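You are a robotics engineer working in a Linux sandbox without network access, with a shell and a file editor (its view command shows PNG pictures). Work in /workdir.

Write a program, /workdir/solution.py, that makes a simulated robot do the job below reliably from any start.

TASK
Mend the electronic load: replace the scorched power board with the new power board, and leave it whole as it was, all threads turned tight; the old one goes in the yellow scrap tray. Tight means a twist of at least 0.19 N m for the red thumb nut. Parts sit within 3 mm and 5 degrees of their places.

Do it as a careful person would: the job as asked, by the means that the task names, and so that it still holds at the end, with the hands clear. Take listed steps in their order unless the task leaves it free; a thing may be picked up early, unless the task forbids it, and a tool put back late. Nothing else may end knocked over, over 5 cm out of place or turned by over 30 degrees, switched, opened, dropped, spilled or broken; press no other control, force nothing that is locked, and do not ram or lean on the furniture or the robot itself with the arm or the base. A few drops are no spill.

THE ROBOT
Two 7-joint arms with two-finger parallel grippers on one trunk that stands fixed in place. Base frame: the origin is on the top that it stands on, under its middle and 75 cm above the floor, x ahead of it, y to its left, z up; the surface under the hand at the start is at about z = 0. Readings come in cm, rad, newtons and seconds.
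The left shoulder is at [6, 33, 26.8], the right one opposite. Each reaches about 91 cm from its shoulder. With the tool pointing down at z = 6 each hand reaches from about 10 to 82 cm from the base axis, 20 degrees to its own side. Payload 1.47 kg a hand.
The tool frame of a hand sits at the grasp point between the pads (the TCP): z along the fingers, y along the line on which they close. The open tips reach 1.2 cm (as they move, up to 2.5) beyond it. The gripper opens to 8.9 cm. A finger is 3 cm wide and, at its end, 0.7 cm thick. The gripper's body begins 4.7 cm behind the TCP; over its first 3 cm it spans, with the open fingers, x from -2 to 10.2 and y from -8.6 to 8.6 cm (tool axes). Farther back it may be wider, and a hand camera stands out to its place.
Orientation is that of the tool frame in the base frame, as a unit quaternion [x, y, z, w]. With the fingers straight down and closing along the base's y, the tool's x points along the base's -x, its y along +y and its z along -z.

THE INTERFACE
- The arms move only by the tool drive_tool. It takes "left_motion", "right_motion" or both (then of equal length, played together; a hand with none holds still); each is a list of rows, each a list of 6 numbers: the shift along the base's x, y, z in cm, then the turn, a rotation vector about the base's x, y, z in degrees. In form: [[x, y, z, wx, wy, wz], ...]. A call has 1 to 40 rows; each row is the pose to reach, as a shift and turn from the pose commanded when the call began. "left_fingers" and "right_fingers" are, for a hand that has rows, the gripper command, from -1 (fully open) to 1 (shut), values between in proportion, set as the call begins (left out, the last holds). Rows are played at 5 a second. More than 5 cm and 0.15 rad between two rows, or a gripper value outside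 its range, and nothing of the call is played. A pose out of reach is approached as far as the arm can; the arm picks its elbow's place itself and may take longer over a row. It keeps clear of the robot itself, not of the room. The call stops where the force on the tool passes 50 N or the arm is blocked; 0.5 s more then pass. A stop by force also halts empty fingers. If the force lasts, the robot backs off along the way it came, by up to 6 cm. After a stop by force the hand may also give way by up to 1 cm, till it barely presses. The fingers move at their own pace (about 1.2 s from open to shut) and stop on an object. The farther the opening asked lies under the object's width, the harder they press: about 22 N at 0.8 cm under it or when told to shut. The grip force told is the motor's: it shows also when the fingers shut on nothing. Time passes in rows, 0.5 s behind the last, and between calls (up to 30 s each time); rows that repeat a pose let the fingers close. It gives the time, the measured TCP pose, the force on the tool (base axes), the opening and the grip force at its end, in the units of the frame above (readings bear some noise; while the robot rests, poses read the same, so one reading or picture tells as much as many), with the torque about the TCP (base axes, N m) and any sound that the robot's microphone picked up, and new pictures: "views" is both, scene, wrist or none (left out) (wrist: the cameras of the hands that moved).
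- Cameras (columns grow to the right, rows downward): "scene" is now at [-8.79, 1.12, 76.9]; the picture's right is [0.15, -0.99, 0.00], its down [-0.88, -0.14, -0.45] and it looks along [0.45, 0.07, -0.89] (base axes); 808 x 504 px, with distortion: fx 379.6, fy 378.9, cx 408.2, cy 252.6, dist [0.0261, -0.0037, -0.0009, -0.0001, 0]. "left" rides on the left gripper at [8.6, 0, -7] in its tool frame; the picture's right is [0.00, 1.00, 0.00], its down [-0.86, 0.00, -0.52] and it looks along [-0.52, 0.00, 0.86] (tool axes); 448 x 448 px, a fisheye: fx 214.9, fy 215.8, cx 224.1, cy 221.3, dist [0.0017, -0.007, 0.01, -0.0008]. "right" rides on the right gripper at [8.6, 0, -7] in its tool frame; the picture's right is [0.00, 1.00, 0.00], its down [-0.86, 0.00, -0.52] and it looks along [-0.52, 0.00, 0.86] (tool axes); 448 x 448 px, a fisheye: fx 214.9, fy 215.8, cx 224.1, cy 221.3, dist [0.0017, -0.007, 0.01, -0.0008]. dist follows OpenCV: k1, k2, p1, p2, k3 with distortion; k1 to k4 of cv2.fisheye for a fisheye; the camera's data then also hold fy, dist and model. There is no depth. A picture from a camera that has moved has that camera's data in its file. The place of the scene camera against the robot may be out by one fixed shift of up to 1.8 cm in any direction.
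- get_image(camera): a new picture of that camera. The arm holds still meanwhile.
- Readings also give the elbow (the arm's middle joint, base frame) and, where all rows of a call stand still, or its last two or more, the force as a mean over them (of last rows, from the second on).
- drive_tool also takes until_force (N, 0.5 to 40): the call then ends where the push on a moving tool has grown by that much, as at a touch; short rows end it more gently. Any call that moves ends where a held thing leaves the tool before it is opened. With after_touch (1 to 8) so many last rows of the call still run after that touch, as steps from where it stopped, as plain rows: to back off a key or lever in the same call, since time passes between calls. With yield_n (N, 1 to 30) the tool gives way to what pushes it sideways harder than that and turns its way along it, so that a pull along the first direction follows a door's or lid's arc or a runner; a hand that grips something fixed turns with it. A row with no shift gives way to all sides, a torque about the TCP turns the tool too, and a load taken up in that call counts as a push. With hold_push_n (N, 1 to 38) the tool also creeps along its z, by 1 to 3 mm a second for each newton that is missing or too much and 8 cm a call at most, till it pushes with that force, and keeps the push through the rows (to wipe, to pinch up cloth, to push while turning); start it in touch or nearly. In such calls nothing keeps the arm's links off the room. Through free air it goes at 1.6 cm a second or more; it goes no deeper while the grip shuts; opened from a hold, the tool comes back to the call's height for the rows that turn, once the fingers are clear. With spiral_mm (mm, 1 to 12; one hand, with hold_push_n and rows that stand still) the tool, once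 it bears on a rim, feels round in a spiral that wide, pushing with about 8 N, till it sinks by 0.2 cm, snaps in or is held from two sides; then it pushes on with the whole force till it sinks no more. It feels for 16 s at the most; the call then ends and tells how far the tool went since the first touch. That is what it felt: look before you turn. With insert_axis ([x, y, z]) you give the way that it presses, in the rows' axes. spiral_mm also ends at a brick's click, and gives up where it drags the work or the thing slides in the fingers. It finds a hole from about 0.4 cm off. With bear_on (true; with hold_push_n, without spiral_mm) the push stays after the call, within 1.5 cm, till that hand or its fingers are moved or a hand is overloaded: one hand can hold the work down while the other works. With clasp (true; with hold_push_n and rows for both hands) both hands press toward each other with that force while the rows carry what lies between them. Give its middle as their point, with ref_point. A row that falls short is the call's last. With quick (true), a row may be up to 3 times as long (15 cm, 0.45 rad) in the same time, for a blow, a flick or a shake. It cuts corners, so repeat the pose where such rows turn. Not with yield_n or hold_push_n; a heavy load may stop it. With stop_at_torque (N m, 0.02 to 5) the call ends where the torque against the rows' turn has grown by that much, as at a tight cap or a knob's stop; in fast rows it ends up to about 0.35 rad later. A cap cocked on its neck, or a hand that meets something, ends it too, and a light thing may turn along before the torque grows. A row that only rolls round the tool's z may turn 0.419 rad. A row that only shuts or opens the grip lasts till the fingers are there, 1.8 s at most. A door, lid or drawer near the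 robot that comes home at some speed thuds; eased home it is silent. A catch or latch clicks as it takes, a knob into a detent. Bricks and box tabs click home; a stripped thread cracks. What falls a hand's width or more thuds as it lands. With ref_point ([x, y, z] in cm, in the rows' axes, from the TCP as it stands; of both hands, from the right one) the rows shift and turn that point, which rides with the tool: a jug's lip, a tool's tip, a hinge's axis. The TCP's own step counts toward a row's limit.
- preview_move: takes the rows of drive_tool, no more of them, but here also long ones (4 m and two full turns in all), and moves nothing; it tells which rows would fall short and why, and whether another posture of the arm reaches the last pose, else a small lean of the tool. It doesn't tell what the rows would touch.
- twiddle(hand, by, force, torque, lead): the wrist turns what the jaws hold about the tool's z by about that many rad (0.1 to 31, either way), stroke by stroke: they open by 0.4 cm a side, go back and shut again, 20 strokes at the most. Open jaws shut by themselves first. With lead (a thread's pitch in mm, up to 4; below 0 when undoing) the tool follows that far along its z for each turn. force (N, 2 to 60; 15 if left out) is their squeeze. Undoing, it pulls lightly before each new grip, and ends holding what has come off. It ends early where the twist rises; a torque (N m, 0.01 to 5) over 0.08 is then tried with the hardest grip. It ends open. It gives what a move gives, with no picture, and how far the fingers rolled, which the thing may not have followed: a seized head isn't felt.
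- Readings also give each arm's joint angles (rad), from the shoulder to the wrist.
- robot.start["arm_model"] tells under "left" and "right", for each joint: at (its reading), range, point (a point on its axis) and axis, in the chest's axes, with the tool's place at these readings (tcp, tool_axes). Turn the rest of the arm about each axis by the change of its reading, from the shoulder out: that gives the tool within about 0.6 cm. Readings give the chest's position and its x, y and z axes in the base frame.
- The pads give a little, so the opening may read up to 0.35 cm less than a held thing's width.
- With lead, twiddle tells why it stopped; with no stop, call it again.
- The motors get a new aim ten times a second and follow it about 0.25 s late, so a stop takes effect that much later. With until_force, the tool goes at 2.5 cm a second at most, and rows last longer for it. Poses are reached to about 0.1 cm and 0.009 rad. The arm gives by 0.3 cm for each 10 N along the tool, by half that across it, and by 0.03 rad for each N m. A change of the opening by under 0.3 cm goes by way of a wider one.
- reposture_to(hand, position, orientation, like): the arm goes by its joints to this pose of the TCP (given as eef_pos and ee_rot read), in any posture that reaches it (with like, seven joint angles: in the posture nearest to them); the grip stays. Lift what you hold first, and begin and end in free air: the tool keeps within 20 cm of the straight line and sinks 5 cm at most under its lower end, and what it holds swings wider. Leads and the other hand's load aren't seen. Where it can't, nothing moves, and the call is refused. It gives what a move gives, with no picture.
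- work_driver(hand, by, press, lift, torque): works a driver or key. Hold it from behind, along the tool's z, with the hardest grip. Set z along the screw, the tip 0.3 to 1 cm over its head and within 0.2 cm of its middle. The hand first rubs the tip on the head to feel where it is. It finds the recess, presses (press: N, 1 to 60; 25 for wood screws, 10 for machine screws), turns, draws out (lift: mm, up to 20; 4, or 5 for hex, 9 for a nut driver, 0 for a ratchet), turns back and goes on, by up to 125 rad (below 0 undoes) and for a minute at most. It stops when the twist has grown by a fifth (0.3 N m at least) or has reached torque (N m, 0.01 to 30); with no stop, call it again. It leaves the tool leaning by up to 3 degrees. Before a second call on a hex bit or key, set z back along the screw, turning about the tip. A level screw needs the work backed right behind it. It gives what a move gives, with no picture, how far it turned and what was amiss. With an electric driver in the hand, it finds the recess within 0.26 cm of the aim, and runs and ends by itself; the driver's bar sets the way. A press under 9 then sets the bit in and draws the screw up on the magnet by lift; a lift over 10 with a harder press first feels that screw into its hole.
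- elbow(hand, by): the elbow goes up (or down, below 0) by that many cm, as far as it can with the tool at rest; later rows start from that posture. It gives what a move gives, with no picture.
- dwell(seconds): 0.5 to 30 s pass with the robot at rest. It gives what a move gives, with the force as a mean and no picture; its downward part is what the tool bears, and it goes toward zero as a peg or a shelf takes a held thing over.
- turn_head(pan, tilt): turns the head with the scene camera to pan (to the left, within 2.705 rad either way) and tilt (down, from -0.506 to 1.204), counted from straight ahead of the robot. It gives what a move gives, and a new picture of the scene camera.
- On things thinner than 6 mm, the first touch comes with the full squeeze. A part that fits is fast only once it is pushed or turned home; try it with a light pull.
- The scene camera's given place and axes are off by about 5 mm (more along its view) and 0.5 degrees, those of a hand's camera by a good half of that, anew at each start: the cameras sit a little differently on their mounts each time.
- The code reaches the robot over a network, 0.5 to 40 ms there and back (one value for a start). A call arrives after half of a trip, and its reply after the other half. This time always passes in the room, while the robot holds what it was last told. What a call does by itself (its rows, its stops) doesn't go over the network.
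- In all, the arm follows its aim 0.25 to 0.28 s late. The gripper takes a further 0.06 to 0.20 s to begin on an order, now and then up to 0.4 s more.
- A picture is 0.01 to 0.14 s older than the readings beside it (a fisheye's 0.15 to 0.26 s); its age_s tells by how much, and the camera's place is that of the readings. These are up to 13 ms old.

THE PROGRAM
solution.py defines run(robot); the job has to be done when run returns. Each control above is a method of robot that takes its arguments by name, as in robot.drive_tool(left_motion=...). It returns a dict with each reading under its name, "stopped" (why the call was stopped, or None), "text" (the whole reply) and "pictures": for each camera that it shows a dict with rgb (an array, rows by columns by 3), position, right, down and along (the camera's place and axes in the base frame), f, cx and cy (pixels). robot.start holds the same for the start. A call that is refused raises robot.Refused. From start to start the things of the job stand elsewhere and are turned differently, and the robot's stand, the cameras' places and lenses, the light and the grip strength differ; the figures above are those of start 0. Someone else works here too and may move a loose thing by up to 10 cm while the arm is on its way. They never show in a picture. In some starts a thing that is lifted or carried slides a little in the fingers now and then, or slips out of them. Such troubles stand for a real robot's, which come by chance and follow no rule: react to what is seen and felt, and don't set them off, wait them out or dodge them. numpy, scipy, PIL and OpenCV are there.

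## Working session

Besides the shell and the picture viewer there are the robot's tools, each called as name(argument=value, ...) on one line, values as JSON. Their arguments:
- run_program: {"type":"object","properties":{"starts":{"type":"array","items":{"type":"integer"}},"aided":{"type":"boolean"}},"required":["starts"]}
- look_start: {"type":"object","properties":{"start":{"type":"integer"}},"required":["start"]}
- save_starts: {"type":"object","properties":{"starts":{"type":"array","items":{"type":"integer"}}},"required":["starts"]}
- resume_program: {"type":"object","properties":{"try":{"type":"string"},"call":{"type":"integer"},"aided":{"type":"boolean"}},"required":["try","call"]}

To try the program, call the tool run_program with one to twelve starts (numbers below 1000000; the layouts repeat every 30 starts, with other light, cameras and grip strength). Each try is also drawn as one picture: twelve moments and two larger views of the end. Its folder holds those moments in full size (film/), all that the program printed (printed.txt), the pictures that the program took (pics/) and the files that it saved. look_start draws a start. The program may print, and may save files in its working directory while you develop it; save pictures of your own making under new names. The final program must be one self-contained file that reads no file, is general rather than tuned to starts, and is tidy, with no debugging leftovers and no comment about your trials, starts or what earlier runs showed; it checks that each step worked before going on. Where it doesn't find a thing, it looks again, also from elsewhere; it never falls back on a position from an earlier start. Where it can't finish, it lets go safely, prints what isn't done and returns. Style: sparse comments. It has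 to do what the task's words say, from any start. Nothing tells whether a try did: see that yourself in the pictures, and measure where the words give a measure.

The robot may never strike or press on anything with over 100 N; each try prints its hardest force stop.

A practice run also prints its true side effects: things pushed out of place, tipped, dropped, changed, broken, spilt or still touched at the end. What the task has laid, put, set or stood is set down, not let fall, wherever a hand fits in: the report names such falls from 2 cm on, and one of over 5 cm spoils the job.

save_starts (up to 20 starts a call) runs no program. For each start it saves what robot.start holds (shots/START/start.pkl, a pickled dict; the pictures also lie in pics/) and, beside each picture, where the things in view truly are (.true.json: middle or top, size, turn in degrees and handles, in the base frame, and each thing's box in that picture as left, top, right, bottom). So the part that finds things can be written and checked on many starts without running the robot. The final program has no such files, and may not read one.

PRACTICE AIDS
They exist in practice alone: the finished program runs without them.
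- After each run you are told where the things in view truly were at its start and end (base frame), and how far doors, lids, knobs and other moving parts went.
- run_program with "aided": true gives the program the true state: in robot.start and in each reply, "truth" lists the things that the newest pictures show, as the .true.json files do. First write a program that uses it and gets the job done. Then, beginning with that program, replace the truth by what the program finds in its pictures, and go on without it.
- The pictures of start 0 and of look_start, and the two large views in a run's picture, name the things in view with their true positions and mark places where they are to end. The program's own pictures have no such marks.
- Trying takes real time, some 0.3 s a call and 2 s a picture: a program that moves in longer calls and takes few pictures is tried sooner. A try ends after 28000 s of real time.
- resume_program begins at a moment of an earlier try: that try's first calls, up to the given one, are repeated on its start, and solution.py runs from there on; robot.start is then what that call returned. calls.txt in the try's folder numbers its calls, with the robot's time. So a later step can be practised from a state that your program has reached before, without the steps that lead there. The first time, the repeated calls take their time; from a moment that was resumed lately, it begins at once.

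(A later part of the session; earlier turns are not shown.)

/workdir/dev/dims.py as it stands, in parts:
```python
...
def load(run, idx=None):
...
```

run_program(starts=[76,77,80,90,91,94,95,97,100,101,113,115], aided=true)

```text
start 76: the program ran to its end; ended at 553 s after 385 calls; force stops 0; side effects: none; picture: runs/022_start76/film.png
truly, at the start (base frame, cm): new power board middle [22.4, 12.9, 0.9], turned 106.0 degrees; heat sink middle [37.4, 24.0, 6.5], turned -90.0 degrees; cooling fan middle [37.4, 24.0, 9.0], turned -90.0 degrees; red thumb nut middle [37.4, 29.6, 9.4], turned -90.0 degrees; red thumb nut middle [37.4, 18.4, 9.4], turned -90.0 degrees; scorched power board middle [36.0, 24.0, 5.5], turned -90.0 degrees; scrap top [37.1, 5.8, 0.4], turned 100.0 degrees; orange cube relay middle [40.5, -3.9, 2.9], turned -90.0 degrees; yellow scrap tray middle [37.1, 5.8, 1.4], turned 100.0 degrees; red driver module middle [35.5, -3.9, 2.1], turned -90.0 degrees; blue cube relay middle [30.5, -3.9, 2.9], turned -90.0 degrees; round buzzer middle [45.5, -3.9, 1.9], turned -90.0 degrees; electronic load middle [36.0, 24.0, 4.6], turned -90.0 degrees; blue cube relay middle [25.5, -3.9, 2.9], turned -90.0 degrees; three-way terminal middle [40.5, -9.1, 2.1], turned -90.0 degrees; four-way terminal middle [35.5, -9.1, 2.1], turned -90.0 degrees
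truly, at the end (base frame, cm): new power board middle [22.4, 12.9, 0.9], turned 106.0 degrees; heat sink middle [25.0, 27.1, 1.3], turned -90.0 degrees; cooling fan middle [21.0, 4.0, 0.9], turned 180.0 degrees; white spacer middle [19.0, -7.0, 1.2], turned -1.0 degrees; white spacer middle [14.9, -5.0, 1.2], turned 0.0 degrees; red thumb nut middle [19.0, -2.0, 1.0], turned 23.0 degrees; red thumb nut middle [14.0, 10.0, 1.0], turned 31.0 degrees; scorched power board middle [36.7, 13.3, 0.3], turned 92.0 degrees; scrap top [37.1, 5.6, 0.4], turned 99.0 degrees; blue cube relay middle [30.5, -3.9, 2.9], turned -90.0 degrees; yellow flat fuse middle [30.5, -9.1, 2.1], turned -90.0 degrees; blue cube relay middle [25.5, -3.9, 2.9], turned -90.0 degrees; two-way terminal middle [25.5, -9.1, 2.1], turned -90.0 degrees; four-way terminal middle [35.5, -9.1, 2.1], turned -90.0 degrees; red driver module middle [35.5, -3.9, 2.1], turned -90.0 degrees; foam pad middle [35.5, -6.5, 0.8], turned -90.0 degrees
heat sink: it slipped out of the fingers
scorched board: it slipped out of the fingers
scorched board: the fingers did not get the scorched board
scorched board: the fingers did not get the scorched board
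scorched board: the scorched board is out of reach
scorched board: the scorched board is out of reach
scorched board: the scorched board is out of reach
Stopped: gave up on the scorched board. Not done: put the scorched board in the tray, fit the new board, fit the heat sink, fit the right spacer, fit the left spacer, fit the fan, screw on the right nut, screw on the left nut.

start 77: the program ran to its end; ended at 389 s after 277 calls; force stops 0; side effects: none; picture: runs/022_start77/film.png
truly, at the start (base frame, cm): new power board middle [3.3, 17.0, 0.9], turned -131.0 degrees; heat sink middle [27.4, 19.0, 6.5], turned -90.0 degrees; cooling fan middle [27.4, 19.0, 9.0], turned -90.0 degrees; white spacer middle [27.4, 24.6, 6.9], turned -90.0 degrees; red thumb nut middle [27.4, 24.6, 9.4], turned -90.0 degrees; red thumb nut middle [27.4, 13.4, 9.4], turned -90.0 degrees; scorched power board middle [26.0, 19.0, 5.5], turned -90.0 degrees; scrap top [33.0, 4.0, 0.4], turned -90.0 degrees; electronic load leaflet middle [57.8, 16.2, 13.3], turned -91.0 degrees; yellow scrap tray middle [33.0, 4.0, 1.4], turned -90.0 degrees; orange cube relay middle [30.5, -8.9, 2.9], turned -90.0 degrees; round buzzer middle [35.5, -8.9, 1.9], turned -90.0 degrees; electronic load middle [26.0, 19.0, 4.6], turned -90.0 degrees; red driver module middle [25.5, -8.9, 2.1], turned -90.0 degrees; purple driver module middle [35.5, -14.1, 2.1], turned -90.0 degrees; three-way terminal middle [30.5, -14.1, 2.1], turned -90.0 degrees
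truly, at the end (base frame, cm): new power board middle [3.3, 17.0, 0.9], turned -131.0 degrees; heat sink middle [27.4, 19.0, 6.5], turned -90.0 degrees; cooling fan middle [8.0, -12.0, 0.9], turned -90.0 degrees; white spacer middle [23.8, 23.7, 5.4], turned -178.0 degrees; white spacer middle [27.4, 13.4, 6.9], turned -90.0 degrees; red thumb nut middle [15.0, 15.0, 1.0], turned 57.0 degrees; red thumb nut middle [13.9, -1.0, 1.0], turned 24.0 degrees; scorched power board middle [26.0, 19.0, 5.5], turned -90.0 degrees; scrap top [33.0, 4.0, 0.4], turned -90.0 degrees; orange cube relay middle [30.5, -8.9, 2.9], turned -90.0 degrees; red driver module middle [25.5, -8.9, 2.1], turned -90.0 degrees; round buzzer middle [35.5, -8.9, 1.9], turned -90.0 degrees; three-way terminal middle [30.5, -14.1, 2.1], turned -90.0 degrees; blue cube relay middle [20.5, -8.9, 2.9], turned -90.0 degrees; four-way terminal middle [25.5, -14.1, 2.1], turned -90.0 degrees; purple driver module middle [35.5, -14.1, 2.1], turned -90.0 degrees
left nut: it slipped out of the fingers
left spacer: it slipped out of the fingers
left spacer: the left spacer is out of reach
left spacer: the left spacer is out of reach
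left spacer: the left spacer is out of reach
left spacer: the left spacer is out of reach
left spacer: the left spacer is out of reach
Stopped: gave up on the left spacer. Not done: take off the left spacer, take off the right spacer, take off the heat sink, put the scorched board in the tray, fit the new board, fit the heat sink, fit the right spacer, fit the left spacer, fit the fan, screw on the right nut, screw on the left nut.

start 80: the program ran to its end; ended at 1062 s after 822 calls; force stops 0; side effects: none; picture: runs/022_start80/film.png
truly, at the start (base frame, cm): new power board middle [17.3, 9.2, 0.9], turned -81.0 degrees; heat sink middle [32.4, 24.0, 6.5], turned -90.0 degrees; cooling fan middle [32.4, 24.0, 9.0], turned -90.0 degrees; red thumb nut middle [32.4, 29.6, 9.4], turned -90.0 degrees; red thumb nut middle [32.4, 18.4, 9.4], turned -90.0 degrees; scorched power board middle [31.0, 24.0, 5.5], turned -90.0 degrees; scrap top [38.0, 9.0, 0.4], turned -90.0 degrees; orange cube relay middle [35.5, -3.9, 2.9], turned -90.0 degrees; yellow scrap tray middle [38.0, 9.0, 1.4], turned -90.0 degrees; round buzzer middle [40.5, -3.9, 1.9], turned -90.0 degrees; red driver module middle [30.5, -3.9, 2.1], turned -90.0 degrees; blue cube relay middle [25.5, -3.9, 2.9], turned -90.0 degrees; purple driver module middle [40.5, -9.1, 2.1], turned -90.0 degrees; three-way terminal middle [35.5, -9.1, 2.1], turned -90.0 degrees; four-way terminal middle [30.5, -9.1, 2.1], turned -90.0 degrees; foam pad middle [30.5, -6.5, 0.8], turned -90.0 degrees
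truly, at the end (base frame, cm): new power board middle [31.1, 24.0, 5.5], turned -90.0 degrees; heat sink middle [32.4, 24.1, 6.5], turned -91.0 degrees; cooling fan middle [32.4, 23.9, 9.0], turned -91.0 degrees; white spacer middle [32.3, 18.3, 6.9], turned -7.0 degrees; red thumb nut middle [32.4, 29.6, 9.4], turned 165.0 degrees; red thumb nut middle [32.4, 18.4, 9.4], turned 155.0 degrees; scorched power board middle [39.0, 9.1, 1.3], turned -90.0 degrees; scrap top [38.0, 9.0, 0.4], turned -90.0 degrees; blue cube relay middle [25.5, -3.9, 2.9], turned -90.0 degrees; four-way terminal middle [30.5, -9.1, 2.1], turned -90.0 degrees; yellow flat fuse middle [25.5, -9.1, 2.1], turned -90.0 degrees; orange cube relay middle [35.5, -3.9, 2.9], turned -90.0 degrees; red driver module middle [30.5, -3.9, 2.1], turned -90.0 degrees; three-way terminal middle [35.5, -9.1, 2.1], turned -90.0 degrees; foam pad middle [30.5, -6.5, 0.8], turned -90.0 degrees; blue cube relay middle [20.5, -3.9, 2.9], turned -90.0 degrees
right spacer: it slipped out of the fingers
right spacer: it slipped out of the fingers
fan: it slipped out of the fingers
The load is mended.

start 90: the program ran to its end; ended at 849 s after 614 calls; force stops 0; side effects: none; picture: runs/022_start90/film.png
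truly, at the start (base frame, cm): new power board middle [15.1, 5.9, 0.9], turned 93.0 degrees; heat sink middle [37.4, 19.0, 6.5], turned -90.0 degrees; cooling fan middle [37.4, 19.0, 9.0], turned -90.0 degrees; white spacer middle [37.4, 13.4, 6.9], turned -90.0 degrees; red thumb nut middle [37.4, 24.6, 9.4], turned -90.0 degrees; red thumb nut middle [37.4, 13.4, 9.4], turned -90.0 degrees; scorched power board middle [36.0, 19.0, 5.5], turned -90.0 degrees; scrap top [43.0, 4.0, 0.4], turned -90.0 degrees; electronic load middle [36.0, 19.0, 4.6], turned -90.0 degrees; orange cube relay middle [40.5, -8.9, 2.9], turned -90.0 degrees; round buzzer middle [45.5, -8.9, 1.9], turned -90.0 degrees; purple driver module middle [45.5, -14.1, 2.1], turned -90.0 degrees; three-way terminal middle [40.5, -14.1, 2.1], turned -90.0 degrees; red driver module middle [35.5, -8.9, 2.1], turned -90.0 degrees; yellow scrap tray middle [43.0, 4.0, 1.4], turned -90.0 degrees; four-way terminal middle [35.5, -14.1, 2.1], turned -90.0 degrees
truly, at the end (base frame, cm): new power board middle [35.9, 19.0, 5.5], turned -90.0 degrees; heat sink middle [37.4, 18.9, 6.5], turned -90.0 degrees; cooling fan middle [37.4, 19.0, 9.0], turned 89.0 degrees; white spacer middle [37.4, 13.4, 6.9], turned -20.0 degrees; red thumb nut middle [37.4, 24.6, 9.4], turned 128.0 degrees; red thumb nut middle [37.3, 13.4, 9.4], turned 152.0 degrees; scorched power board middle [43.8, 4.1, 1.3], turned -90.0 degrees; scrap top [43.1, 4.0, 0.4], turned -90.0 degrees; blue cube relay middle [30.5, -8.9, 2.9], turned -90.0 degrees; blue cube relay middle [25.5, -8.9, 2.9], turned -90.0 degrees; yellow flat fuse middle [30.5, -14.1, 2.1], turned -90.0 degrees; red driver module middle [35.5, -8.9, 2.1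], turned -90.0 degrees; two-way terminal middle [25.5, -14.1, 2.1], turned -90.0 degrees; four-way terminal middle [35.5, -14.1, 2.1], turned -90.0 degrees; orange cube relay middle [40.5, -8.9, 2.9], turned -90.0 degrees; foam pad middle [35.5, -11.5, 0.8], turned -90.0 degrees
fan: it slipped out of the fingers
left spacer: it slipped out of the fingers
The load is mended.

start 91: the program ran to its end; ended at 328 s after 220 calls; force stops 0; side effects: none; picture: runs/022_start91/film.png
truly, at the start (base frame, cm): new power board middle [20.8, 24.5, 0.9], turned 56.0 degrees; heat sink middle [37.4, 19.0, 6.5], turned -90.0 degrees; cooling fan middle [37.4, 19.0, 9.0], turned -90.0 degrees; red thumb nut middle [37.4, 24.6, 9.4], turned -90.0 degrees; red thumb nut middle [37.4, 13.4, 9.4], turned -90.0 degrees; scorched power board middle [36.0, 19.0, 5.5], turned -90.0 degrees; scrap top [43.0, 4.0, 0.4], turned -90.0 degrees; orange cube relay middle [40.5, -8.9, 2.9], turned -90.0 degrees; round buzzer middle [45.5, -8.9, 1.9], turned -90.0 degrees; purple driver module middle [45.5, -14.1, 2.1], turned -90.0 degrees; yellow scrap tray middle [43.0, 4.0, 1.4], turned -90.0 degrees; red driver module middle [35.5, -8.9, 2.1], turned -90.0 degrees; three-way terminal middle [40.5, -14.1, 2.1], turned -90.0 degrees; electronic load leaflet middle [63.6, 15.1, 13.3], turned -84.0 degrees; blue cube relay middle [30.5, -8.9, 2.9], turned -90.0 degrees; four-way terminal middle [35.5, -14.1, 2.1], turned -90.0 degrees
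truly, at the end (base frame, cm): new power board middle [20.8, 24.5, 0.9], turned 56.0 degrees; heat sink middle [37.4, 19.0, 6.5], turned -90.0 degrees; cooling fan middle [37.4, 19.0, 9.0], turned -90.0 degrees; white spacer middle [37.4, 13.4, 6.9], turned -90.0 degrees; red thumb nut middle [30.9, 6.0, 1.0], turned 101.0 degrees; red thumb nut middle [47.3, 6.9, 1.6], turned 102.0 degrees; scorched power board middle [36.0, 19.0, 5.5], turned -90.0 degrees; scrap top [43.0, 3.9, 0.4], turned -90.0 degrees; blue cube relay middle [30.5, -8.9, 2.9], turned -90.0 degrees; blue cube relay middle [25.5, -8.9, 2.9], turned -90.0 degrees; yellow flat fuse middle [30.5, -14.1, 2.1], turned -90.0 degrees; red driver module middle [35.5, -8.9, 2.1], turned -90.0 degrees; two-way terminal middle [25.5, -14.1, 2.1], turned -90.0 degrees; four-way terminal middle [35.5, -14.1, 2.1], turned -90.0 degrees; orange cube relay middle [40.5, -8.9, 2.9], turned -90.0 degrees; foam pad middle [35.5, -11.5, 0.8], turned -90.0 degrees
left nut: it slipped out of the fingers
right nut: it slipped out of the fingers
right nut: the right nut is out of reach
right nut: the right nut is out of reach
right nut: the right nut is out of reach
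right nut: the right nut is out of reach
right nut: the right nut is out of reach
Stopped: gave up on the right nut. Not done: take off the right nut, take off the fan, take off the left spacer, take off the right spacer, take off the heat sink, put the scorched board in the tray, fit the new board, fit the heat sink, fit the right spacer, fit the left spacer, fit the fan, screw on the right nut, screw on the left nut.

start 94: the program ran to its end; ended at 473 s after 330 calls; force stops 0; side effects: none; picture: runs/022_start94/film.png
truly, at the start (base frame, cm): new power board middle [23.9, 27.0, 0.9], turned -78.0 degrees; heat sink middle [37.4, 19.0, 6.5], turned -90.0 degrees; cooling fan middle [37.4, 19.0, 9.0], turned -90.0 degrees; red thumb nut middle [37.4, 24.6, 9.4], turned -90.0 degrees; red thumb nut middle [37.4, 13.4, 9.4], turned -90.0 degrees; scorched power board middle [36.0, 19.0, 5.5], turned -90.0 degrees; scrap top [36.2, 0.0, 0.4], turned 95.0 degrees; yellow scrap tray middle [36.2, 0.0, 1.4], turned 95.0 degrees; orange cube relay middle [40.5, -8.9, 2.9], turned -90.0 degrees; electronic load middle [36.0, 19.0, 4.6], turned -90.0 degrees; red driver module middle [35.5, -8.9, 2.1], turned -90.0 degrees; blue cube relay middle [30.5, -8.9, 2.9], turned -90.0 degrees; round buzzer middle [45.5, -8.9, 1.9], turned -90.0 degrees; blue cube relay middle [25.5, -8.9, 2.9], turned -90.0 degrees; electronic load leaflet middle [60.3, 18.3, 13.3], turned -105.0 degrees; foam pad middle [35.5, -11.5, 0.8], turned -90.0 degrees
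truly, at the end (base frame, cm): new power board middle [36.0, 19.0, 5.5], turned -90.0 degrees; heat sink middle [37.4, 19.0, 6.5], turned -91.0 degrees; cooling fan middle [17.0, 5.0, 0.9], turned -90.0 degrees; white spacer middle [25.0, 19.0, 1.2], turned 0.0 degrees; white spacer middle [18.0, 15.1, 1.2], turned 2.0 degrees; red thumb nut middle [24.0, -2.1, 1.0], turned -19.0 degrees; red thumb nut middle [19.0, -6.0, 1.0], turned 33.0 degrees; scorched power board middle [37.0, 0.1, 1.3], turned -85.0 degrees; scrap top [36.2, 0.0, 0.4], turned 95.0 degrees; blue cube relay middle [30.5, -8.9, 2.9], turned -90.0 degrees; blue cube relay middle [25.5, -8.9, 2.9], turned -90.0 degrees; yellow flat fuse middle [30.5, -14.1, 2.1], turned -90.0 degrees; red driver module middle [35.5, -8.9, 2.1], turned -90.0 degrees; two-way terminal middle [25.5, -14.1, 2.1], turned -90.0 degrees; four-way terminal middle [35.5, -14.1, 2.1], turned -90.0 degrees; orange cube relay middle [40.5, -8.9, 2.9], turned -90.0 degrees
right spacer: the right spacer is out of reach
right spacer: the right spacer is out of reach
right spacer: the right spacer is out of reach
right spacer: the right spacer is out of reach
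right spacer: the right spacer is out of reach
right spacer: the right spacer is out of reach
Stopped: gave up on the right spacer. Not done: fit the right spacer, fit the left spacer, fit the fan, screw on the right nut, screw on the left nut.

start 95: the program ran to its end; ended at 319 s after 201 calls; force stops 0; side effects: none; picture: runs/022_start95/film.png
truly, at the start (base frame, cm): new power board middle [19.3, 23.8, 0.9], turned 121.0 degrees; heat sink middle [37.4, 19.0, 6.5], turned -90.0 degrees; cooling fan middle [37.4, 19.0, 9.0], turned -90.0 degrees; white spacer middle [37.4, 24.6, 6.9], turned -90.0 degrees; white spacer middle [37.4, 13.4, 6.9], turned -90.0 degrees; red thumb nut middle [37.4, 24.6, 9.4], turned -90.0 degrees; red thumb nut middle [37.4, 13.4, 9.4], turned -90.0 degrees; scorched power board middle [36.0, 19.0, 5.5], turned -90.0 degrees; scrap top [43.0, 4.0, 0.4], turned -90.0 degrees; orange cube relay middle [40.5, -8.9, 2.9], turned -90.0 degrees; round buzzer middle [45.5, -8.9, 1.9], turned -90.0 degrees; purple driver module middle [45.5, -14.1, 2.1], turned -90.0 degrees; yellow scrap tray middle [43.0, 4.0, 1.4], turned -90.0 degrees; red driver module middle [35.5, -8.9, 2.1], turned -90.0 degrees; electronic load middle [36.0, 19.0, 4.6], turned -90.0 degrees; three-way terminal middle [40.5, -14.1, 2.1], turned -90.0 degrees
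truly, at the end (base frame, cm): new power board middle [19.3, 23.8, 0.9], turned 121.0 degrees; heat sink middle [37.4, 19.0, 6.5], turned -90.0 degrees; cooling fan middle [25.1, 16.1, 0.9], turned -116.0 degrees; white spacer middle [37.4, 24.6, 6.9], turned -90.0 degrees; white spacer middle [37.4, 13.4, 6.9], turned -90.0 degrees; red thumb nut middle [31.0, 6.0, 1.0], turned 28.0 degrees; red thumb nut middle [30.9, 1.0, 1.0], turned 32.0 degrees; scorched power board middle [36.0, 19.0, 5.5], turned -90.0 degrees; scrap top [43.0, 4.0, 0.4], turned -90.0 degrees; blue cube relay middle [30.5, -8.9, 2.9], turned -90.0 degrees; blue cube relay middle [25.5, -8.9, 2.9], turned -90.0 degrees; yellow flat fuse middle [30.5, -14.1, 2.1], turned -90.0 degrees; red driver module middle [35.5, -8.9, 2.1], turned -90.0 degrees; two-way terminal middle [25.5, -14.1, 2.1], turned -90.0 degrees; four-way terminal middle [35.5, -14.1, 2.1], turned -90.0 degrees; orange cube relay middle [40.5, -8.9, 2.9], turned -90.0 degrees
fan: it slipped out of the fingers
fan: the fan is out of reach
fan: the fan is out of reach
fan: the fan is out of reach
fan: the fan is out of reach
fan: the fan is out of reach
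Stopped: gave up on the fan. Not done: take off the fan, take off the left spacer, take off the right spacer, take off the heat sink, put the scorched board in the tray, fit the new board, fit the heat sink, fit the right spacer, fit the left spacer, fit the fan, screw on the right nut, screw on the left nut.

start 97: the program ran to its end; ended at 561 s after 325 calls; force stops 0; side effects: none; picture: runs/022_start97/film.png
truly, at the start (base frame, cm): new power board middle [18.3, 29.5, 0.9], turned 71.0 degrees; heat sink middle [32.4, 29.0, 6.5], turned -90.0 degrees; cooling fan middle [32.4, 29.0, 9.0], turned -90.0 degrees; white spacer middle [32.4, 23.4, 6.9], turned -90.0 degrees; red thumb nut middle [32.4, 34.6, 9.4], turned -90.0 degrees; red thumb nut middle [32.4, 23.4, 9.4], turned -90.0 degrees; scorched power board middle [31.0, 29.0, 5.5], turned -90.0 degrees; scrap top [12.7, 11.0, 0.4], turned -94.0 degrees; orange cube relay middle [35.5, 1.1, 2.9], turned -90.0 degrees; round buzzer middle [40.5, 1.1, 1.9], turned -90.0 degrees; purple driver module middle [40.5, -4.1, 2.1], turned -90.0 degrees; red driver module middle [30.5, 1.1, 2.1], turned -90.0 degrees; three-way terminal middle [35.5, -4.1, 2.1], turned -90.0 degrees; blue cube relay middle [25.5, 1.1, 2.9], turned -90.0 degrees; four-way terminal middle [30.5, -4.1, 2.1], turned -90.0 degrees; foam pad middle [30.5, -1.5, 0.8], turned -90.0 degrees
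truly, at the end (base frame, cm): new power board middle [18.3, 29.5, 0.9], turned 71.0 degrees; heat sink middle [32.6, 16.3, 2.3], turned -177.0 degrees; cooling fan middle [31.0, 9.1, 0.9], turned -180.0 degrees; white spacer middle [15.1, -6.9, 1.2], turned 0.0 degrees; white spacer middle [18.1, -11.9, 1.2], turned -1.0 degrees; red thumb nut middle [21.1, 21.0, 1.0], turned -91.0 degrees; red thumb nut middle [13.9, 1.0, 1.0], turned 12.0 degrees; scorched power board middle [31.1, 29.0, 5.5], turned -90.0 degrees; scrap top [12.7, 11.0, 0.4], turned -94.0 degrees; four-way terminal middle [30.5, -4.1, 2.1], turned -90.0 degrees; yellow flat fuse middle [25.5, -4.1, 2.1], turned -90.0 degrees; three-way terminal middle [35.5, -4.1, 2.1], turned -90.0 degrees; blue cube relay middle [25.5, 1.1, 2.9], turned -90.0 degrees; orange cube relay middle [35.5, 1.1, 2.9], turned -90.0 degrees; red driver module middle [30.5, 1.1, 2.1], turned -90.0 degrees; foam pad middle [30.5, -1.5, 0.8], turned -90.0 degrees
heat sink: it slipped out of the fingers
heat sink: it slipped out of the fingers
heat sink: the heat sink is out of reach
heat sink: the heat sink is out of reach
heat sink: the heat sink is out of reach
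heat sink: the heat sink is out of reach
Stopped: gave up on the heat sink. Not done: take off the heat sink, put the scorched board in the tray, fit the new board, fit the heat sink, fit the right spacer, fit the left spacer, fit the fan, screw on the right nut, screw on the left nut.

start 100: the program ran to its end; ended at 833 s after 575 calls; force stops 0; side effects: none; picture: runs/022_start100/film.png
truly, at the start (base frame, cm): new power board middle [25.2, 3.0, 0.9], turned 129.0 degrees; heat sink middle [37.4, 19.0, 6.5], turned -90.0 degrees; cooling fan middle [37.4, 19.0, 9.0], turned -90.0 degrees; white spacer middle [37.4, 13.4, 6.9], turned -90.0 degrees; red thumb nut middle [37.4, 24.6, 9.4], turned -90.0 degrees; red thumb nut middle [37.4, 13.4, 9.4], turned -90.0 degrees; scorched power board middle [36.0, 19.0, 5.5], turned -90.0 degrees; scrap top [43.0, 4.0, 0.4], turned -90.0 degrees; orange cube relay middle [40.5, -8.9, 2.9], turned -90.0 degrees; blue cube relay middle [30.5, -8.9, 2.9], turned -90.0 degrees; red driver module middle [35.5, -8.9, 2.1], turned -90.0 degrees; round buzzer middle [45.5, -8.9, 1.9], turned -90.0 degrees; three-way terminal middle [40.5, -14.1, 2.1], turned -90.0 degrees; four-way terminal middle [35.5, -14.1, 2.1], turned -90.0 degrees; purple driver module middle [45.5, -14.1, 2.1], turned -90.0 degrees; yellow flat fuse middle [30.5, -14.1, 2.1], turned -90.0 degrees
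truly, at the end (base frame, cm): new power board middle [36.0, 18.9, 5.5], turned -91.0 degrees; heat sink middle [37.4, 18.9, 6.5], turned -90.0 degrees; cooling fan middle [37.4, 18.9, 9.0], turned -91.0 degrees; white spacer middle [37.3, 13.3, 6.9], turned 29.0 degrees; red thumb nut middle [37.4, 24.5, 9.4], turned 173.0 degrees; red thumb nut middle [37.4, 13.3, 9.4], turned 153.0 degrees; scorched power board middle [44.1, 4.0, 1.3], turned -90.0 degrees; scrap top [43.0, 4.0, 0.4], turned -90.0 degrees; blue cube relay middle [30.5, -8.9, 2.9], turned -90.0 degrees; blue cube relay middle [25.5, -8.9, 2.9], turned -90.0 degrees; yellow flat fuse middle [30.5, -14.1, 2.1], turned -90.0 degrees; red driver module middle [35.5, -8.9, 2.1], turned -90.0 degrees; two-way terminal middle [25.5, -14.1, 2.1], turned -90.0 degrees; four-way terminal middle [35.5, -14.1, 2.1], turned -90.0 degrees; orange cube relay middle [40.5, -8.9, 2.9], turned -90.0 degrees; foam pad middle [35.5, -11.5, 0.8], turned -90.0 degrees
fan: it slipped out of the fingers
heat sink: it slipped out of the fingers
The load is mended.

start 101: the program ran to its end; ended at 1444 s after 1388 calls; force stops 0; side effects: none; picture: runs/022_start101/film.png
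truly, at the start (base frame, cm): new power board middle [17.8, 20.8, 0.9], turned -137.0 degrees; heat sink middle [37.4, 19.0, 6.5], turned -90.0 degrees; cooling fan middle [37.4, 19.0, 9.0], turned -90.0 degrees; white spacer middle [37.4, 13.4, 6.9], turned -90.0 degrees; red thumb nut middle [37.4, 24.6, 9.4], turned -90.0 degrees; red thumb nut middle [37.4, 13.4, 9.4], turned -90.0 degrees; scorched power board middle [36.0, 19.0, 5.5], turned -90.0 degrees; scrap top [43.0, 4.0, 0.4], turned -90.0 degrees; orange cube relay middle [40.5, -8.9, 2.9], turned -90.0 degrees; round buzzer middle [45.5, -8.9, 1.9], turned -90.0 degrees; yellow scrap tray middle [43.0, 4.0, 1.4], turned -90.0 degrees; purple driver module middle [45.5, -14.1, 2.1], turned -90.0 degrees; red driver module middle [35.5, -8.9, 2.1], turned -90.0 degrees; three-way terminal middle [40.5, -14.1, 2.1], turned -90.0 degrees; blue cube relay middle [30.5, -8.9, 2.9], turned -90.0 degrees; four-way terminal middle [35.5, -14.1, 2.1], turned -90.0 degrees
truly, at the end (base frame, cm): new power board middle [36.0, 18.9, 5.5], turned -90.0 degrees; heat sink middle [37.4, 18.8, 6.5], turned -90.0 degrees; cooling fan middle [37.4, 18.8, 9.0], turned -91.0 degrees; white spacer middle [37.4, 13.3, 6.9], turned -115.0 degrees; red thumb nut middle [30.9, 6.4, 1.0], turned 10.0 degrees; red thumb nut middle [37.4, 13.3, 9.4], turned -153.0 degrees; scorched power board middle [43.7, 3.6, 1.3], turned -91.0 degrees; scrap top [43.0, 4.0, 0.4], turned -90.0 degrees; blue cube relay middle [30.5, -8.9, 2.9], turned -90.0 degrees; blue cube relay middle [25.5, -8.9, 2.9], turned -90.0 degrees; yellow flat fuse middle [30.5, -14.1, 2.1], turned -90.0 degrees; red driver module middle [35.5, -8.9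, 2.1], turned -90.0 degrees; two-way terminal middle [25.5, -14.1, 2.1], turned -90.0 degrees; four-way terminal middle [35.5, -14.1, 2.1], turned -90.0 degrees; orange cube relay middle [40.5, -8.9, 2.9], turned -90.0 degrees; foam pad middle [35.5, -11.5, 0.8], turned -90.0 degrees
right nut: it slipped out of the fingers
right nut: it slipped out of the fingers
new board: the new board needs another grip
right nut: the right nut does not get tight
right nut: the right nut does not get tight
right nut: the right nut does not get tight
right nut: the right nut does not get tight
right nut: the right nut does not get tight
right nut: the right nut does not get tight
Stopped: gave up on the right nut. Not done: screw on the right nut, screw on the left nut.

start 113: the program ran to its end; ended at 341 s after 245 calls; force stops 0; side effects: none; picture: runs/022_start113/film.png
truly, at the start (base frame, cm): new power board middle [3.6, 12.1, 0.9], turned 6.0 degrees; heat sink middle [27.4, 19.0, 6.5], turned -90.0 degrees; cooling fan middle [27.4, 19.0, 9.0], turned -90.0 degrees; red thumb nut middle [27.4, 24.6, 9.4], turned -90.0 degrees; red thumb nut middle [27.4, 13.4, 9.4], turned -90.0 degrees; scorched power board middle [26.0, 19.0, 5.5], turned -90.0 degrees; scrap top [24.0, 3.0, 0.4], turned -94.0 degrees; electronic load leaflet middle [45.3, 17.3, 13.3], turned -94.0 degrees; round buzzer middle [35.5, -8.9, 1.9], turned -90.0 degrees; orange cube relay middle [30.5, -8.9, 2.9], turned -90.0 degrees; yellow scrap tray middle [24.0, 3.0, 1.4], turned -94.0 degrees; electronic load middle [26.0, 19.0, 4.6], turned -90.0 degrees; purple driver module middle [35.5, -14.1, 2.1], turned -90.0 degrees; red driver module middle [25.5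, -8.9, 2.1], turned -90.0 degrees; three-way terminal middle [30.5, -14.1, 2.1], turned -90.0 degrees; blue cube relay middle [20.5, -8.9, 2.9], turned -90.0 degrees
truly, at the end (base frame, cm): new power board middle [3.6, 12.1, 0.9], turned 6.0 degrees; heat sink middle [27.4, 19.0, 6.5], turned -90.0 degrees; cooling fan middle [8.0, -12.0, 0.9], turned -91.0 degrees; white spacer middle [13.2, 6.3, 0.8], turned 87.0 degrees; white spacer middle [27.4, 13.4, 6.9], turned -90.0 degrees; red thumb nut middle [15.9, 11.2, 1.0], turned 30.0 degrees; red thumb nut middle [13.0, -3.0, 1.0], turned -24.0 degrees; scorched power board middle [26.0, 19.0, 5.5], turned -90.0 degrees; scrap top [24.0, 3.0, 0.4], turned -94.0 degrees; orange cube relay middle [30.5, -8.9, 2.9], turned -90.0 degrees; red driver module middle [25.5, -8.9, 2.1], turned -90.0 degrees; round buzzer middle [35.5, -8.9, 1.9], turned -90.0 degrees; three-way terminal middle [30.5, -14.1, 2.1], turned -90.0 degrees; blue cube relay middle [20.5, -8.9, 2.9], turned -90.0 degrees; four-way terminal middle [25.5, -14.1, 2.1], turned -90.0 degrees; purple driver module middle [35.5, -14.1, 2.1], turned -90.0 degrees
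left spacer: it slipped out of the fingers
left spacer: the left spacer is out of reach
left spacer: the left spacer is out of reach
left spacer: the left spacer is out of reach
left spacer: the left spacer is out of reach
left spacer: the left spacer is out of reach
Stopped: gave up on the left spacer. Not done: take off the left spacer, take off the right spacer, take off the heat sink, put the scorched board in the tray, fit the new board, fit the heat sink, fit the right spacer, fit the left spacer, fit the fan, screw on the right nut, screw on the left nut.

start 115: the program ran to its end; ended at 595 s after 398 calls; force stops 0; side effects: none; picture: runs/022_start115/film.png
truly, at the start (base frame, cm): new power board middle [22.3, 4.2, 0.9], turned -81.0 degrees; heat sink middle [37.4, 19.0, 6.5], turned -90.0 degrees; cooling fan middle [37.4, 19.0, 9.0], turned -90.0 degrees; red thumb nut middle [37.4, 24.6, 9.4], turned -90.0 degrees; red thumb nut middle [37.4, 13.4, 9.4], turned -90.0 degrees; scorched power board middle [36.0, 19.0, 5.5], turned -90.0 degrees; scrap top [43.0, 4.0, 0.4], turned -90.0 degrees; orange cube relay middle [40.5, -8.9, 2.9], turned -90.0 degrees; round buzzer middle [45.5, -8.9, 1.9], turned -90.0 degrees; yellow scrap tray middle [43.0, 4.0, 1.4], turned -90.0 degrees; purple driver module middle [45.5, -14.1, 2.1], turned -90.0 degrees; red driver module middle [35.5, -8.9, 2.1], turned -90.0 degrees; three-way terminal middle [40.5, -14.1, 2.1], turned -90.0 degrees; blue cube relay middle [30.5, -8.9, 2.9], turned -90.0 degrees; electronic load middle [36.0, 19.0, 4.6], turned -90.0 degrees; four-way terminal middle [35.5, -14.1, 2.1], turned -90.0 degrees
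truly, at the end (base frame, cm): new power board middle [22.3, 4.2, 0.9], turned -81.0 degrees; heat sink middle [24.6, 18.5, 2.3], turned -94.0 degrees; cooling fan middle [13.7, 9.8, 0.9], turned -136.0 degrees; white spacer middle [26.0, -1.9, 1.2], turned -90.0 degrees; white spacer middle [19.9, -3.0, 1.2], turned 0.0 degrees; red thumb nut middle [31.1, 6.0, 1.0], turned 29.0 degrees; red thumb nut middle [29.9, 2.8, 1.0], turned 33.0 degrees; scorched power board middle [36.0, 19.0, 5.5], turned -90.0 degrees; scrap top [43.0, 4.0, 0.4], turned -90.0 degrees; blue cube relay middle [30.5, -8.9, 2.9], turned -90.0 degrees; blue cube relay middle [25.5, -8.9, 2.9], turned -90.0 degrees; yellow flat fuse middle [30.5, -14.1, 2.1], turned -90.0 degrees; red driver module middle [35.5, -8.9, 2.1], turned -90.0 degrees; two-way terminal middle [25.5, -14.1, 2.1], turned -90.0 degrees; four-way terminal middle [35.5, -14.1, 2.1], turned -90.0 degrees; orange cube relay middle [40.5, -8.9, 2.9], turned -90.0 degrees
heat sink: it slipped out of the fingers
heat sink: the fingers did not get the heat sink
heat sink: the fingers did not get the heat sink
heat sink: the fingers did not get the heat sink
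heat sink: the fingers did not get the heat sink
heat sink: the fingers did not get the heat sink
Stopped: gave up on the heat sink. Not done: take off the heat sink, put the scorched board in the tray, fit the new board, fit the heat sink, fit the right spacer, fit the left spacer, fit the fan, screw on the right nut, screw on the left nut.
```

```bash
cd /workdir; for s in 76 77 91 94 95 97 113 115; do echo "== $s"; grep -v " go \[\| travel " runs/022_start$s/notes.txt | awk '/TEST DROP/{n=NR} {a[NR]=$0} END{if(!n)n=NR-14; for(i=n;i<=NR && i<n+11;i++)print a[i]}' | cut -c1-230; done
```

```text
== 76
 323   28  452.7 TEST DROP scorched board [34.76, 9.89, 8.69]
 324   28  458.7 TROUBLE scorched board it slipped out of the fingers
 326   28  462.1 hunt scorched board
 330   28  464.9 TRUE [(LOST,scorchedboard,([36.7,13.3,0.3]),-177,164)]
 334   29  468.5 TRUE [(LOST,scorchedboard,([36.7,13.3,0.3]),-177,164)]
 334   30  468.5 fallen scorched board [(np.float64(0.38), 0), (np.float64(0.38), 0), (np.float64(0.37), 0), (np.float64(0.37), 0), (np.float64(0.35), 0), (np.float64(0.35), 0), (np.float64(0.34), 0), (np.float64(0.34), 0), (np.fl
 336   30  468.5 grasp scorched board [90.  15.   0.6]
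 341   30  485.9 TRUE [(off,scorchedboard,([1.61,12.93,-2.7]),-179,164)]
 341   31  485.9 spot scorched board [0.22 0.45 0.   0.   0.5  0.17 0.26] [23.96  4.03  0.  ] 179.5 20.5
 343   31  485.9 grasp scorched board [0 0 0]
 346   31  490.6 TRUE [(off,scorchedboard,([12.74,9.27,-0.63]),3,164)]
== 77
 257   20  360.9 TEST DROP left spacer [23.46, 21.7, 12.78]
 258   20  365.0 TROUBLE left spacer it slipped out of the fingers
 260   20  368.5 hunt left spacer
 266   20  375.4 TRUE [(LOST,leftspacer,([23.8,23.7,5.4]),0,90)]
 271   21  382.4 TRUE [(LOST,leftspacer,([23.8,23.7,5.4]),0,90)]
 271   22  382.4 fallen left spacer [(np.float64(0.74), 1), (np.float64(0.74), 1), (np.float64(0.42), 1), (np.float64(0.4), 1), (np.float64(0.3), 1), (np.float64(0.13), 0), (np.float64(0.08), 0), (0.0, 0)] (array([23.74, 23.71,  4
 271   22  382.4 TROUBLE left spacer the left spacer is out of reach
 271   22  382.4 TROUBLE left spacer the left spacer is out of reach
 271   22  382.4 TROUBLE left spacer the left spacer is out of reach
 271   22  382.4 TROUBLE left spacer the left spacer is out of reach
 271   22  382.4 TROUBLE left spacer the left spacer is out of reach
== 91
 190   13  283.3 TEST DROP right nut [35.87, 10.51, 13.63]
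 191   13  287.3 TROUBLE right nut it slipped out of the fingers
 193   13  290.8 hunt right nut
 197   13  293.8 TRUE [(LOST,rightnut,([30.9,6.,1.]),0,0)]
 201   14  297.4 TRUE [(LOST,rightnut,([30.9,6.,1.]),0,0)]
 201   15  297.4 fallen right nut [(np.float64(0.37), 3), (np.float64(0.37), 3), (np.float64(0.37), 3), (np.float64(0.35), 0), (np.float64(0.35), 0), (np.float64(0.35), 3), (np.float64(0.34), 0), (np.float64(0.34), 3), (np.float64
 205   15  303.4 TRUE [(LOST,rightnut,([30.9,6.,1.]),0,0)]
 205   16  303.4 fallen right nut [(np.float64(0.35), 1), (np.float64(0.35), 3), (np.float64(0.34), 0), (np.float64(0.34), 1), (np.float64(0.34), 3), (np.float64(0.33), 0), (np.float64(0.33), 0), (np.float64(0.33), 1), (np.float64
 209   16  308.6 TRUE [(LOST,rightnut,([30.9,6.,1.]),0,0)]
 209   17  308.6 fallen right nut [(np.float64(0.34), 0), (np.float64(0.34), 0), (np.float64(0.33), 0), (np.float64(0.33), 0), (np.float64(0.33), 3), (np.float64(0.32), 2), (np.float64(0.32), 1), (np.float64(0.31), 2), (np.float64
 214   17  320.3 TRUE [(LOST,rightnut,([30.9,6.,1.]),0,0)]
== 94
 313   32  437.7 spot load [0.9] [35.94 18.95 -0.  ] -0.2 0.03
 315   32  441.5 lower heat sink True 2.94 [ 0.66 -0.33]
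 316   32  449.0 ODD [('the right tool went since the first touch', [0.08, 0.07, -2.91])]
 316   32  449.0 spiral 0.0 stopped in row 3 (right hand): it sank and bears again, or is held from two sides; the commanded pose is now the measured one
 320   33  452.9 spot load [0.93] [35.92 19.   -0.  ] -0.1 0.08
 320   33  452.9 seat heat sink 0.41 [0.01 0.06 0.03] [-0.2   0.06 -0.19]
 320   33  452.9 STEP fit the right spacer
 322   33  452.9 grasp right spacer [320   0   0]
 325   34  456.7 spot right spacer [0.62 0.71 0.   0.54] [16.77  5.85 -0.  ] -0.3 9.3
 325   34  456.7 TROUBLE right spacer the right spacer is out of reach
 326   34  459.9 TROUBLE right spacer the right spacer is out of reach
== 95
 186   13  289.0 TEST DROP fan [28.58, 13.12, 10.33]
 187   13  294.7 TROUBLE fan it slipped out of the fingers
 189   13  298.2 hunt fan
 193   13  300.8 TRUE [(LOST,fan,([25.1,16.1,0.9]),-26,180)]
 197   14  304.5 TRUE [(LOST,fan,([25.1,16.1,0.9]),-26,180)]
 197   15  304.5 fallen fan [(np.float64(0.69), 0), (np.float64(0.68), 0), (np.float64(0.65), 0), (np.float64(0.65), 0), (np.float64(0.64), 0), (np.float64(0.61), 0), (np.float64(0.44), 0), (np.float64(0.37), 0), (np.float64(0.37)
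 197   15  304.5 TROUBLE fan the fan is out of reach
 197   15  304.5 TROUBLE fan the fan is out of reach
 197   15  304.5 TROUBLE fan the fan is out of reach
 197   15  304.5 TROUBLE fan the fan is out of reach
 197   15  304.5 TROUBLE fan the fan is out of reach
== 97
 307   26  530.3 TEST DROP heat sink [31.21, 20.97, 13.65]
 308   26  534.6 TROUBLE heat sink it slipped out of the fingers
 310   26  538.2 hunt heat sink
 315   26  546.3 TRUE [(LOST,heatsink,([32.6,16.3,2.3]),-24,90)]
 319   27  549.9 TRUE [(LOST,heatsink,([32.6,16.3,2.3]),-24,90)]
 319   28  549.9 fallen heat sink [(np.float64(0.62), 0), (np.float64(0.56), 0), (np.float64(0.52), 0), (np.float64(0.5), 0), (np.float64(0.5), 0), (np.float64(0.49), 0), (np.float64(0.49), 0), (np.float64(0.49), 0), (np.float64(0
 319   28  549.9 TROUBLE heat sink the heat sink is out of reach
 319   28  549.9 TROUBLE heat sink the heat sink is out of reach
 319   28  549.9 TROUBLE heat sink the heat sink is out of reach
 319   28  549.9 TROUBLE heat sink the heat sink is out of reach
== 113
 226   15  313.2 TEST DROP left spacer [27.18, 9.11, 16.65]
 227   15  318.7 TROUBLE left spacer it slipped out of the fingers
 228   15  320.0 hunt left spacer
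 232   15  323.8 TRUE [(LOST,leftspacer,([27.4,13.4,6.9]),0,0)]
 236   16  327.4 TRUE [(LOST,leftspacer,([27.4,13.4,6.9]),0,0)]
 236   17  327.4 fallen left spacer [(np.float64(0.65), 1), (np.float64(0.52), 1), (np.float64(0.51), 1), (np.float64(0.5), 1), (np.float64(0.48), 1), (np.float64(0.42), 1), (np.float64(0.38), 0), (np.float64(0.32), 0), (np.float6
 237   17  327.4 grasp left spacer [0 0 0]
 240   18  333.3 spot left spacer [0.22 0.   0.23 0.56 0.38 0.42 0.45] [33.56 10.83 -0.  ] 86.3 15.33
 240   18  333.3 TROUBLE left spacer the left spacer is out of reach
 241   18  336.0 TROUBLE left spacer the left spacer is out of reach
 241   18  336.0 TROUBLE left spacer the left spacer is out of reach
== 115
 248   22  366.9 TEST DROP heat sink [30.06, 18.4, 10.97]
 249   22  372.1 TROUBLE heat sink it slipped out of the fingers
 251   22  375.6 hunt heat sink
 255   22  378.1 TRUE [(LOST,heatsink,([24.6,18.5,2.3]),-4,90)]
 259   23  381.7 TRUE [(LOST,heatsink,([24.6,18.5,2.3]),-4,90)]
 259   24  381.7 fallen heat sink [(np.float64(0.73), 0), (np.float64(0.72), 0), (np.float64(0.68), 0), (np.float64(0.68), 0), (np.float64(0.67), 0), (np.float64(0.64), 0), (np.float64(0.64), 0), (np.float64(0.64), 0), (np.float64
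 260   24  381.7 grasp heat sink [-90  15   0]
 263   24  393.8 TRUE [(off,heatsink,([9.92,7.78,0.85]),39,90)]
 263   25  393.8 spot heat sink [0.32 0.39 0.26 0.18 0.28 0.18 0.28] [13.73  9.78  0.  ] 133.3 2.82
 264   25  393.8 grasp heat sink [0 0 0]
 268   25  403.4 TRUE [(off,heatsink,([10.87,8.72,1.]),43,90)]
```

```bash
cd /workdir; for d in runs/022_*; do echo -n "${d##*start}: "; grep "TEST DROP\|slipped" $d/notes.txt | awk '{ if ($4=="TEST") printf "T"; else printf "(%s %s) ", $5, $6}'; echo; done; python3 - <<'E'
import pickle, cv2, numpy as np
ims=[]
for s,i in [(76,30),(77,22),(91,15),(95,15),(97,28),(113,17),(115,24),(113,18)]:
    sh=pickle.load(open(f'runs/022_start{s}/shots.pkl','rb'))
    im=np.ascontiguousarray(sh[i][2]['pictures']['right']['rgb'][...,::-1]); cv2.putText(im,f'{s}/{i}',(5,20),0,0.7,(0,255,255),2); ims.append(im)
cv2.imwrite('v/a.png', np.vstack([np.hstack(ims[:4]),np.hstack(ims[4:])]))
E
```

```text
100: T(fan it) T(heat sink) 
101: T(right nut) T(right nut) 
113: T(left spacer) 
115: T(heat sink) 
76: T(heat sink) T(scorched board) 
77: T(left nut) T(left spacer) 
80: T(right spacer) T(right spacer) (fan it) 
90: T(fan it) T(left spacer) 
91: T(left nut) T(right nut) 
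94: 
95: T(fan it) 
97: T(heat sink) T(heat sink) 
```

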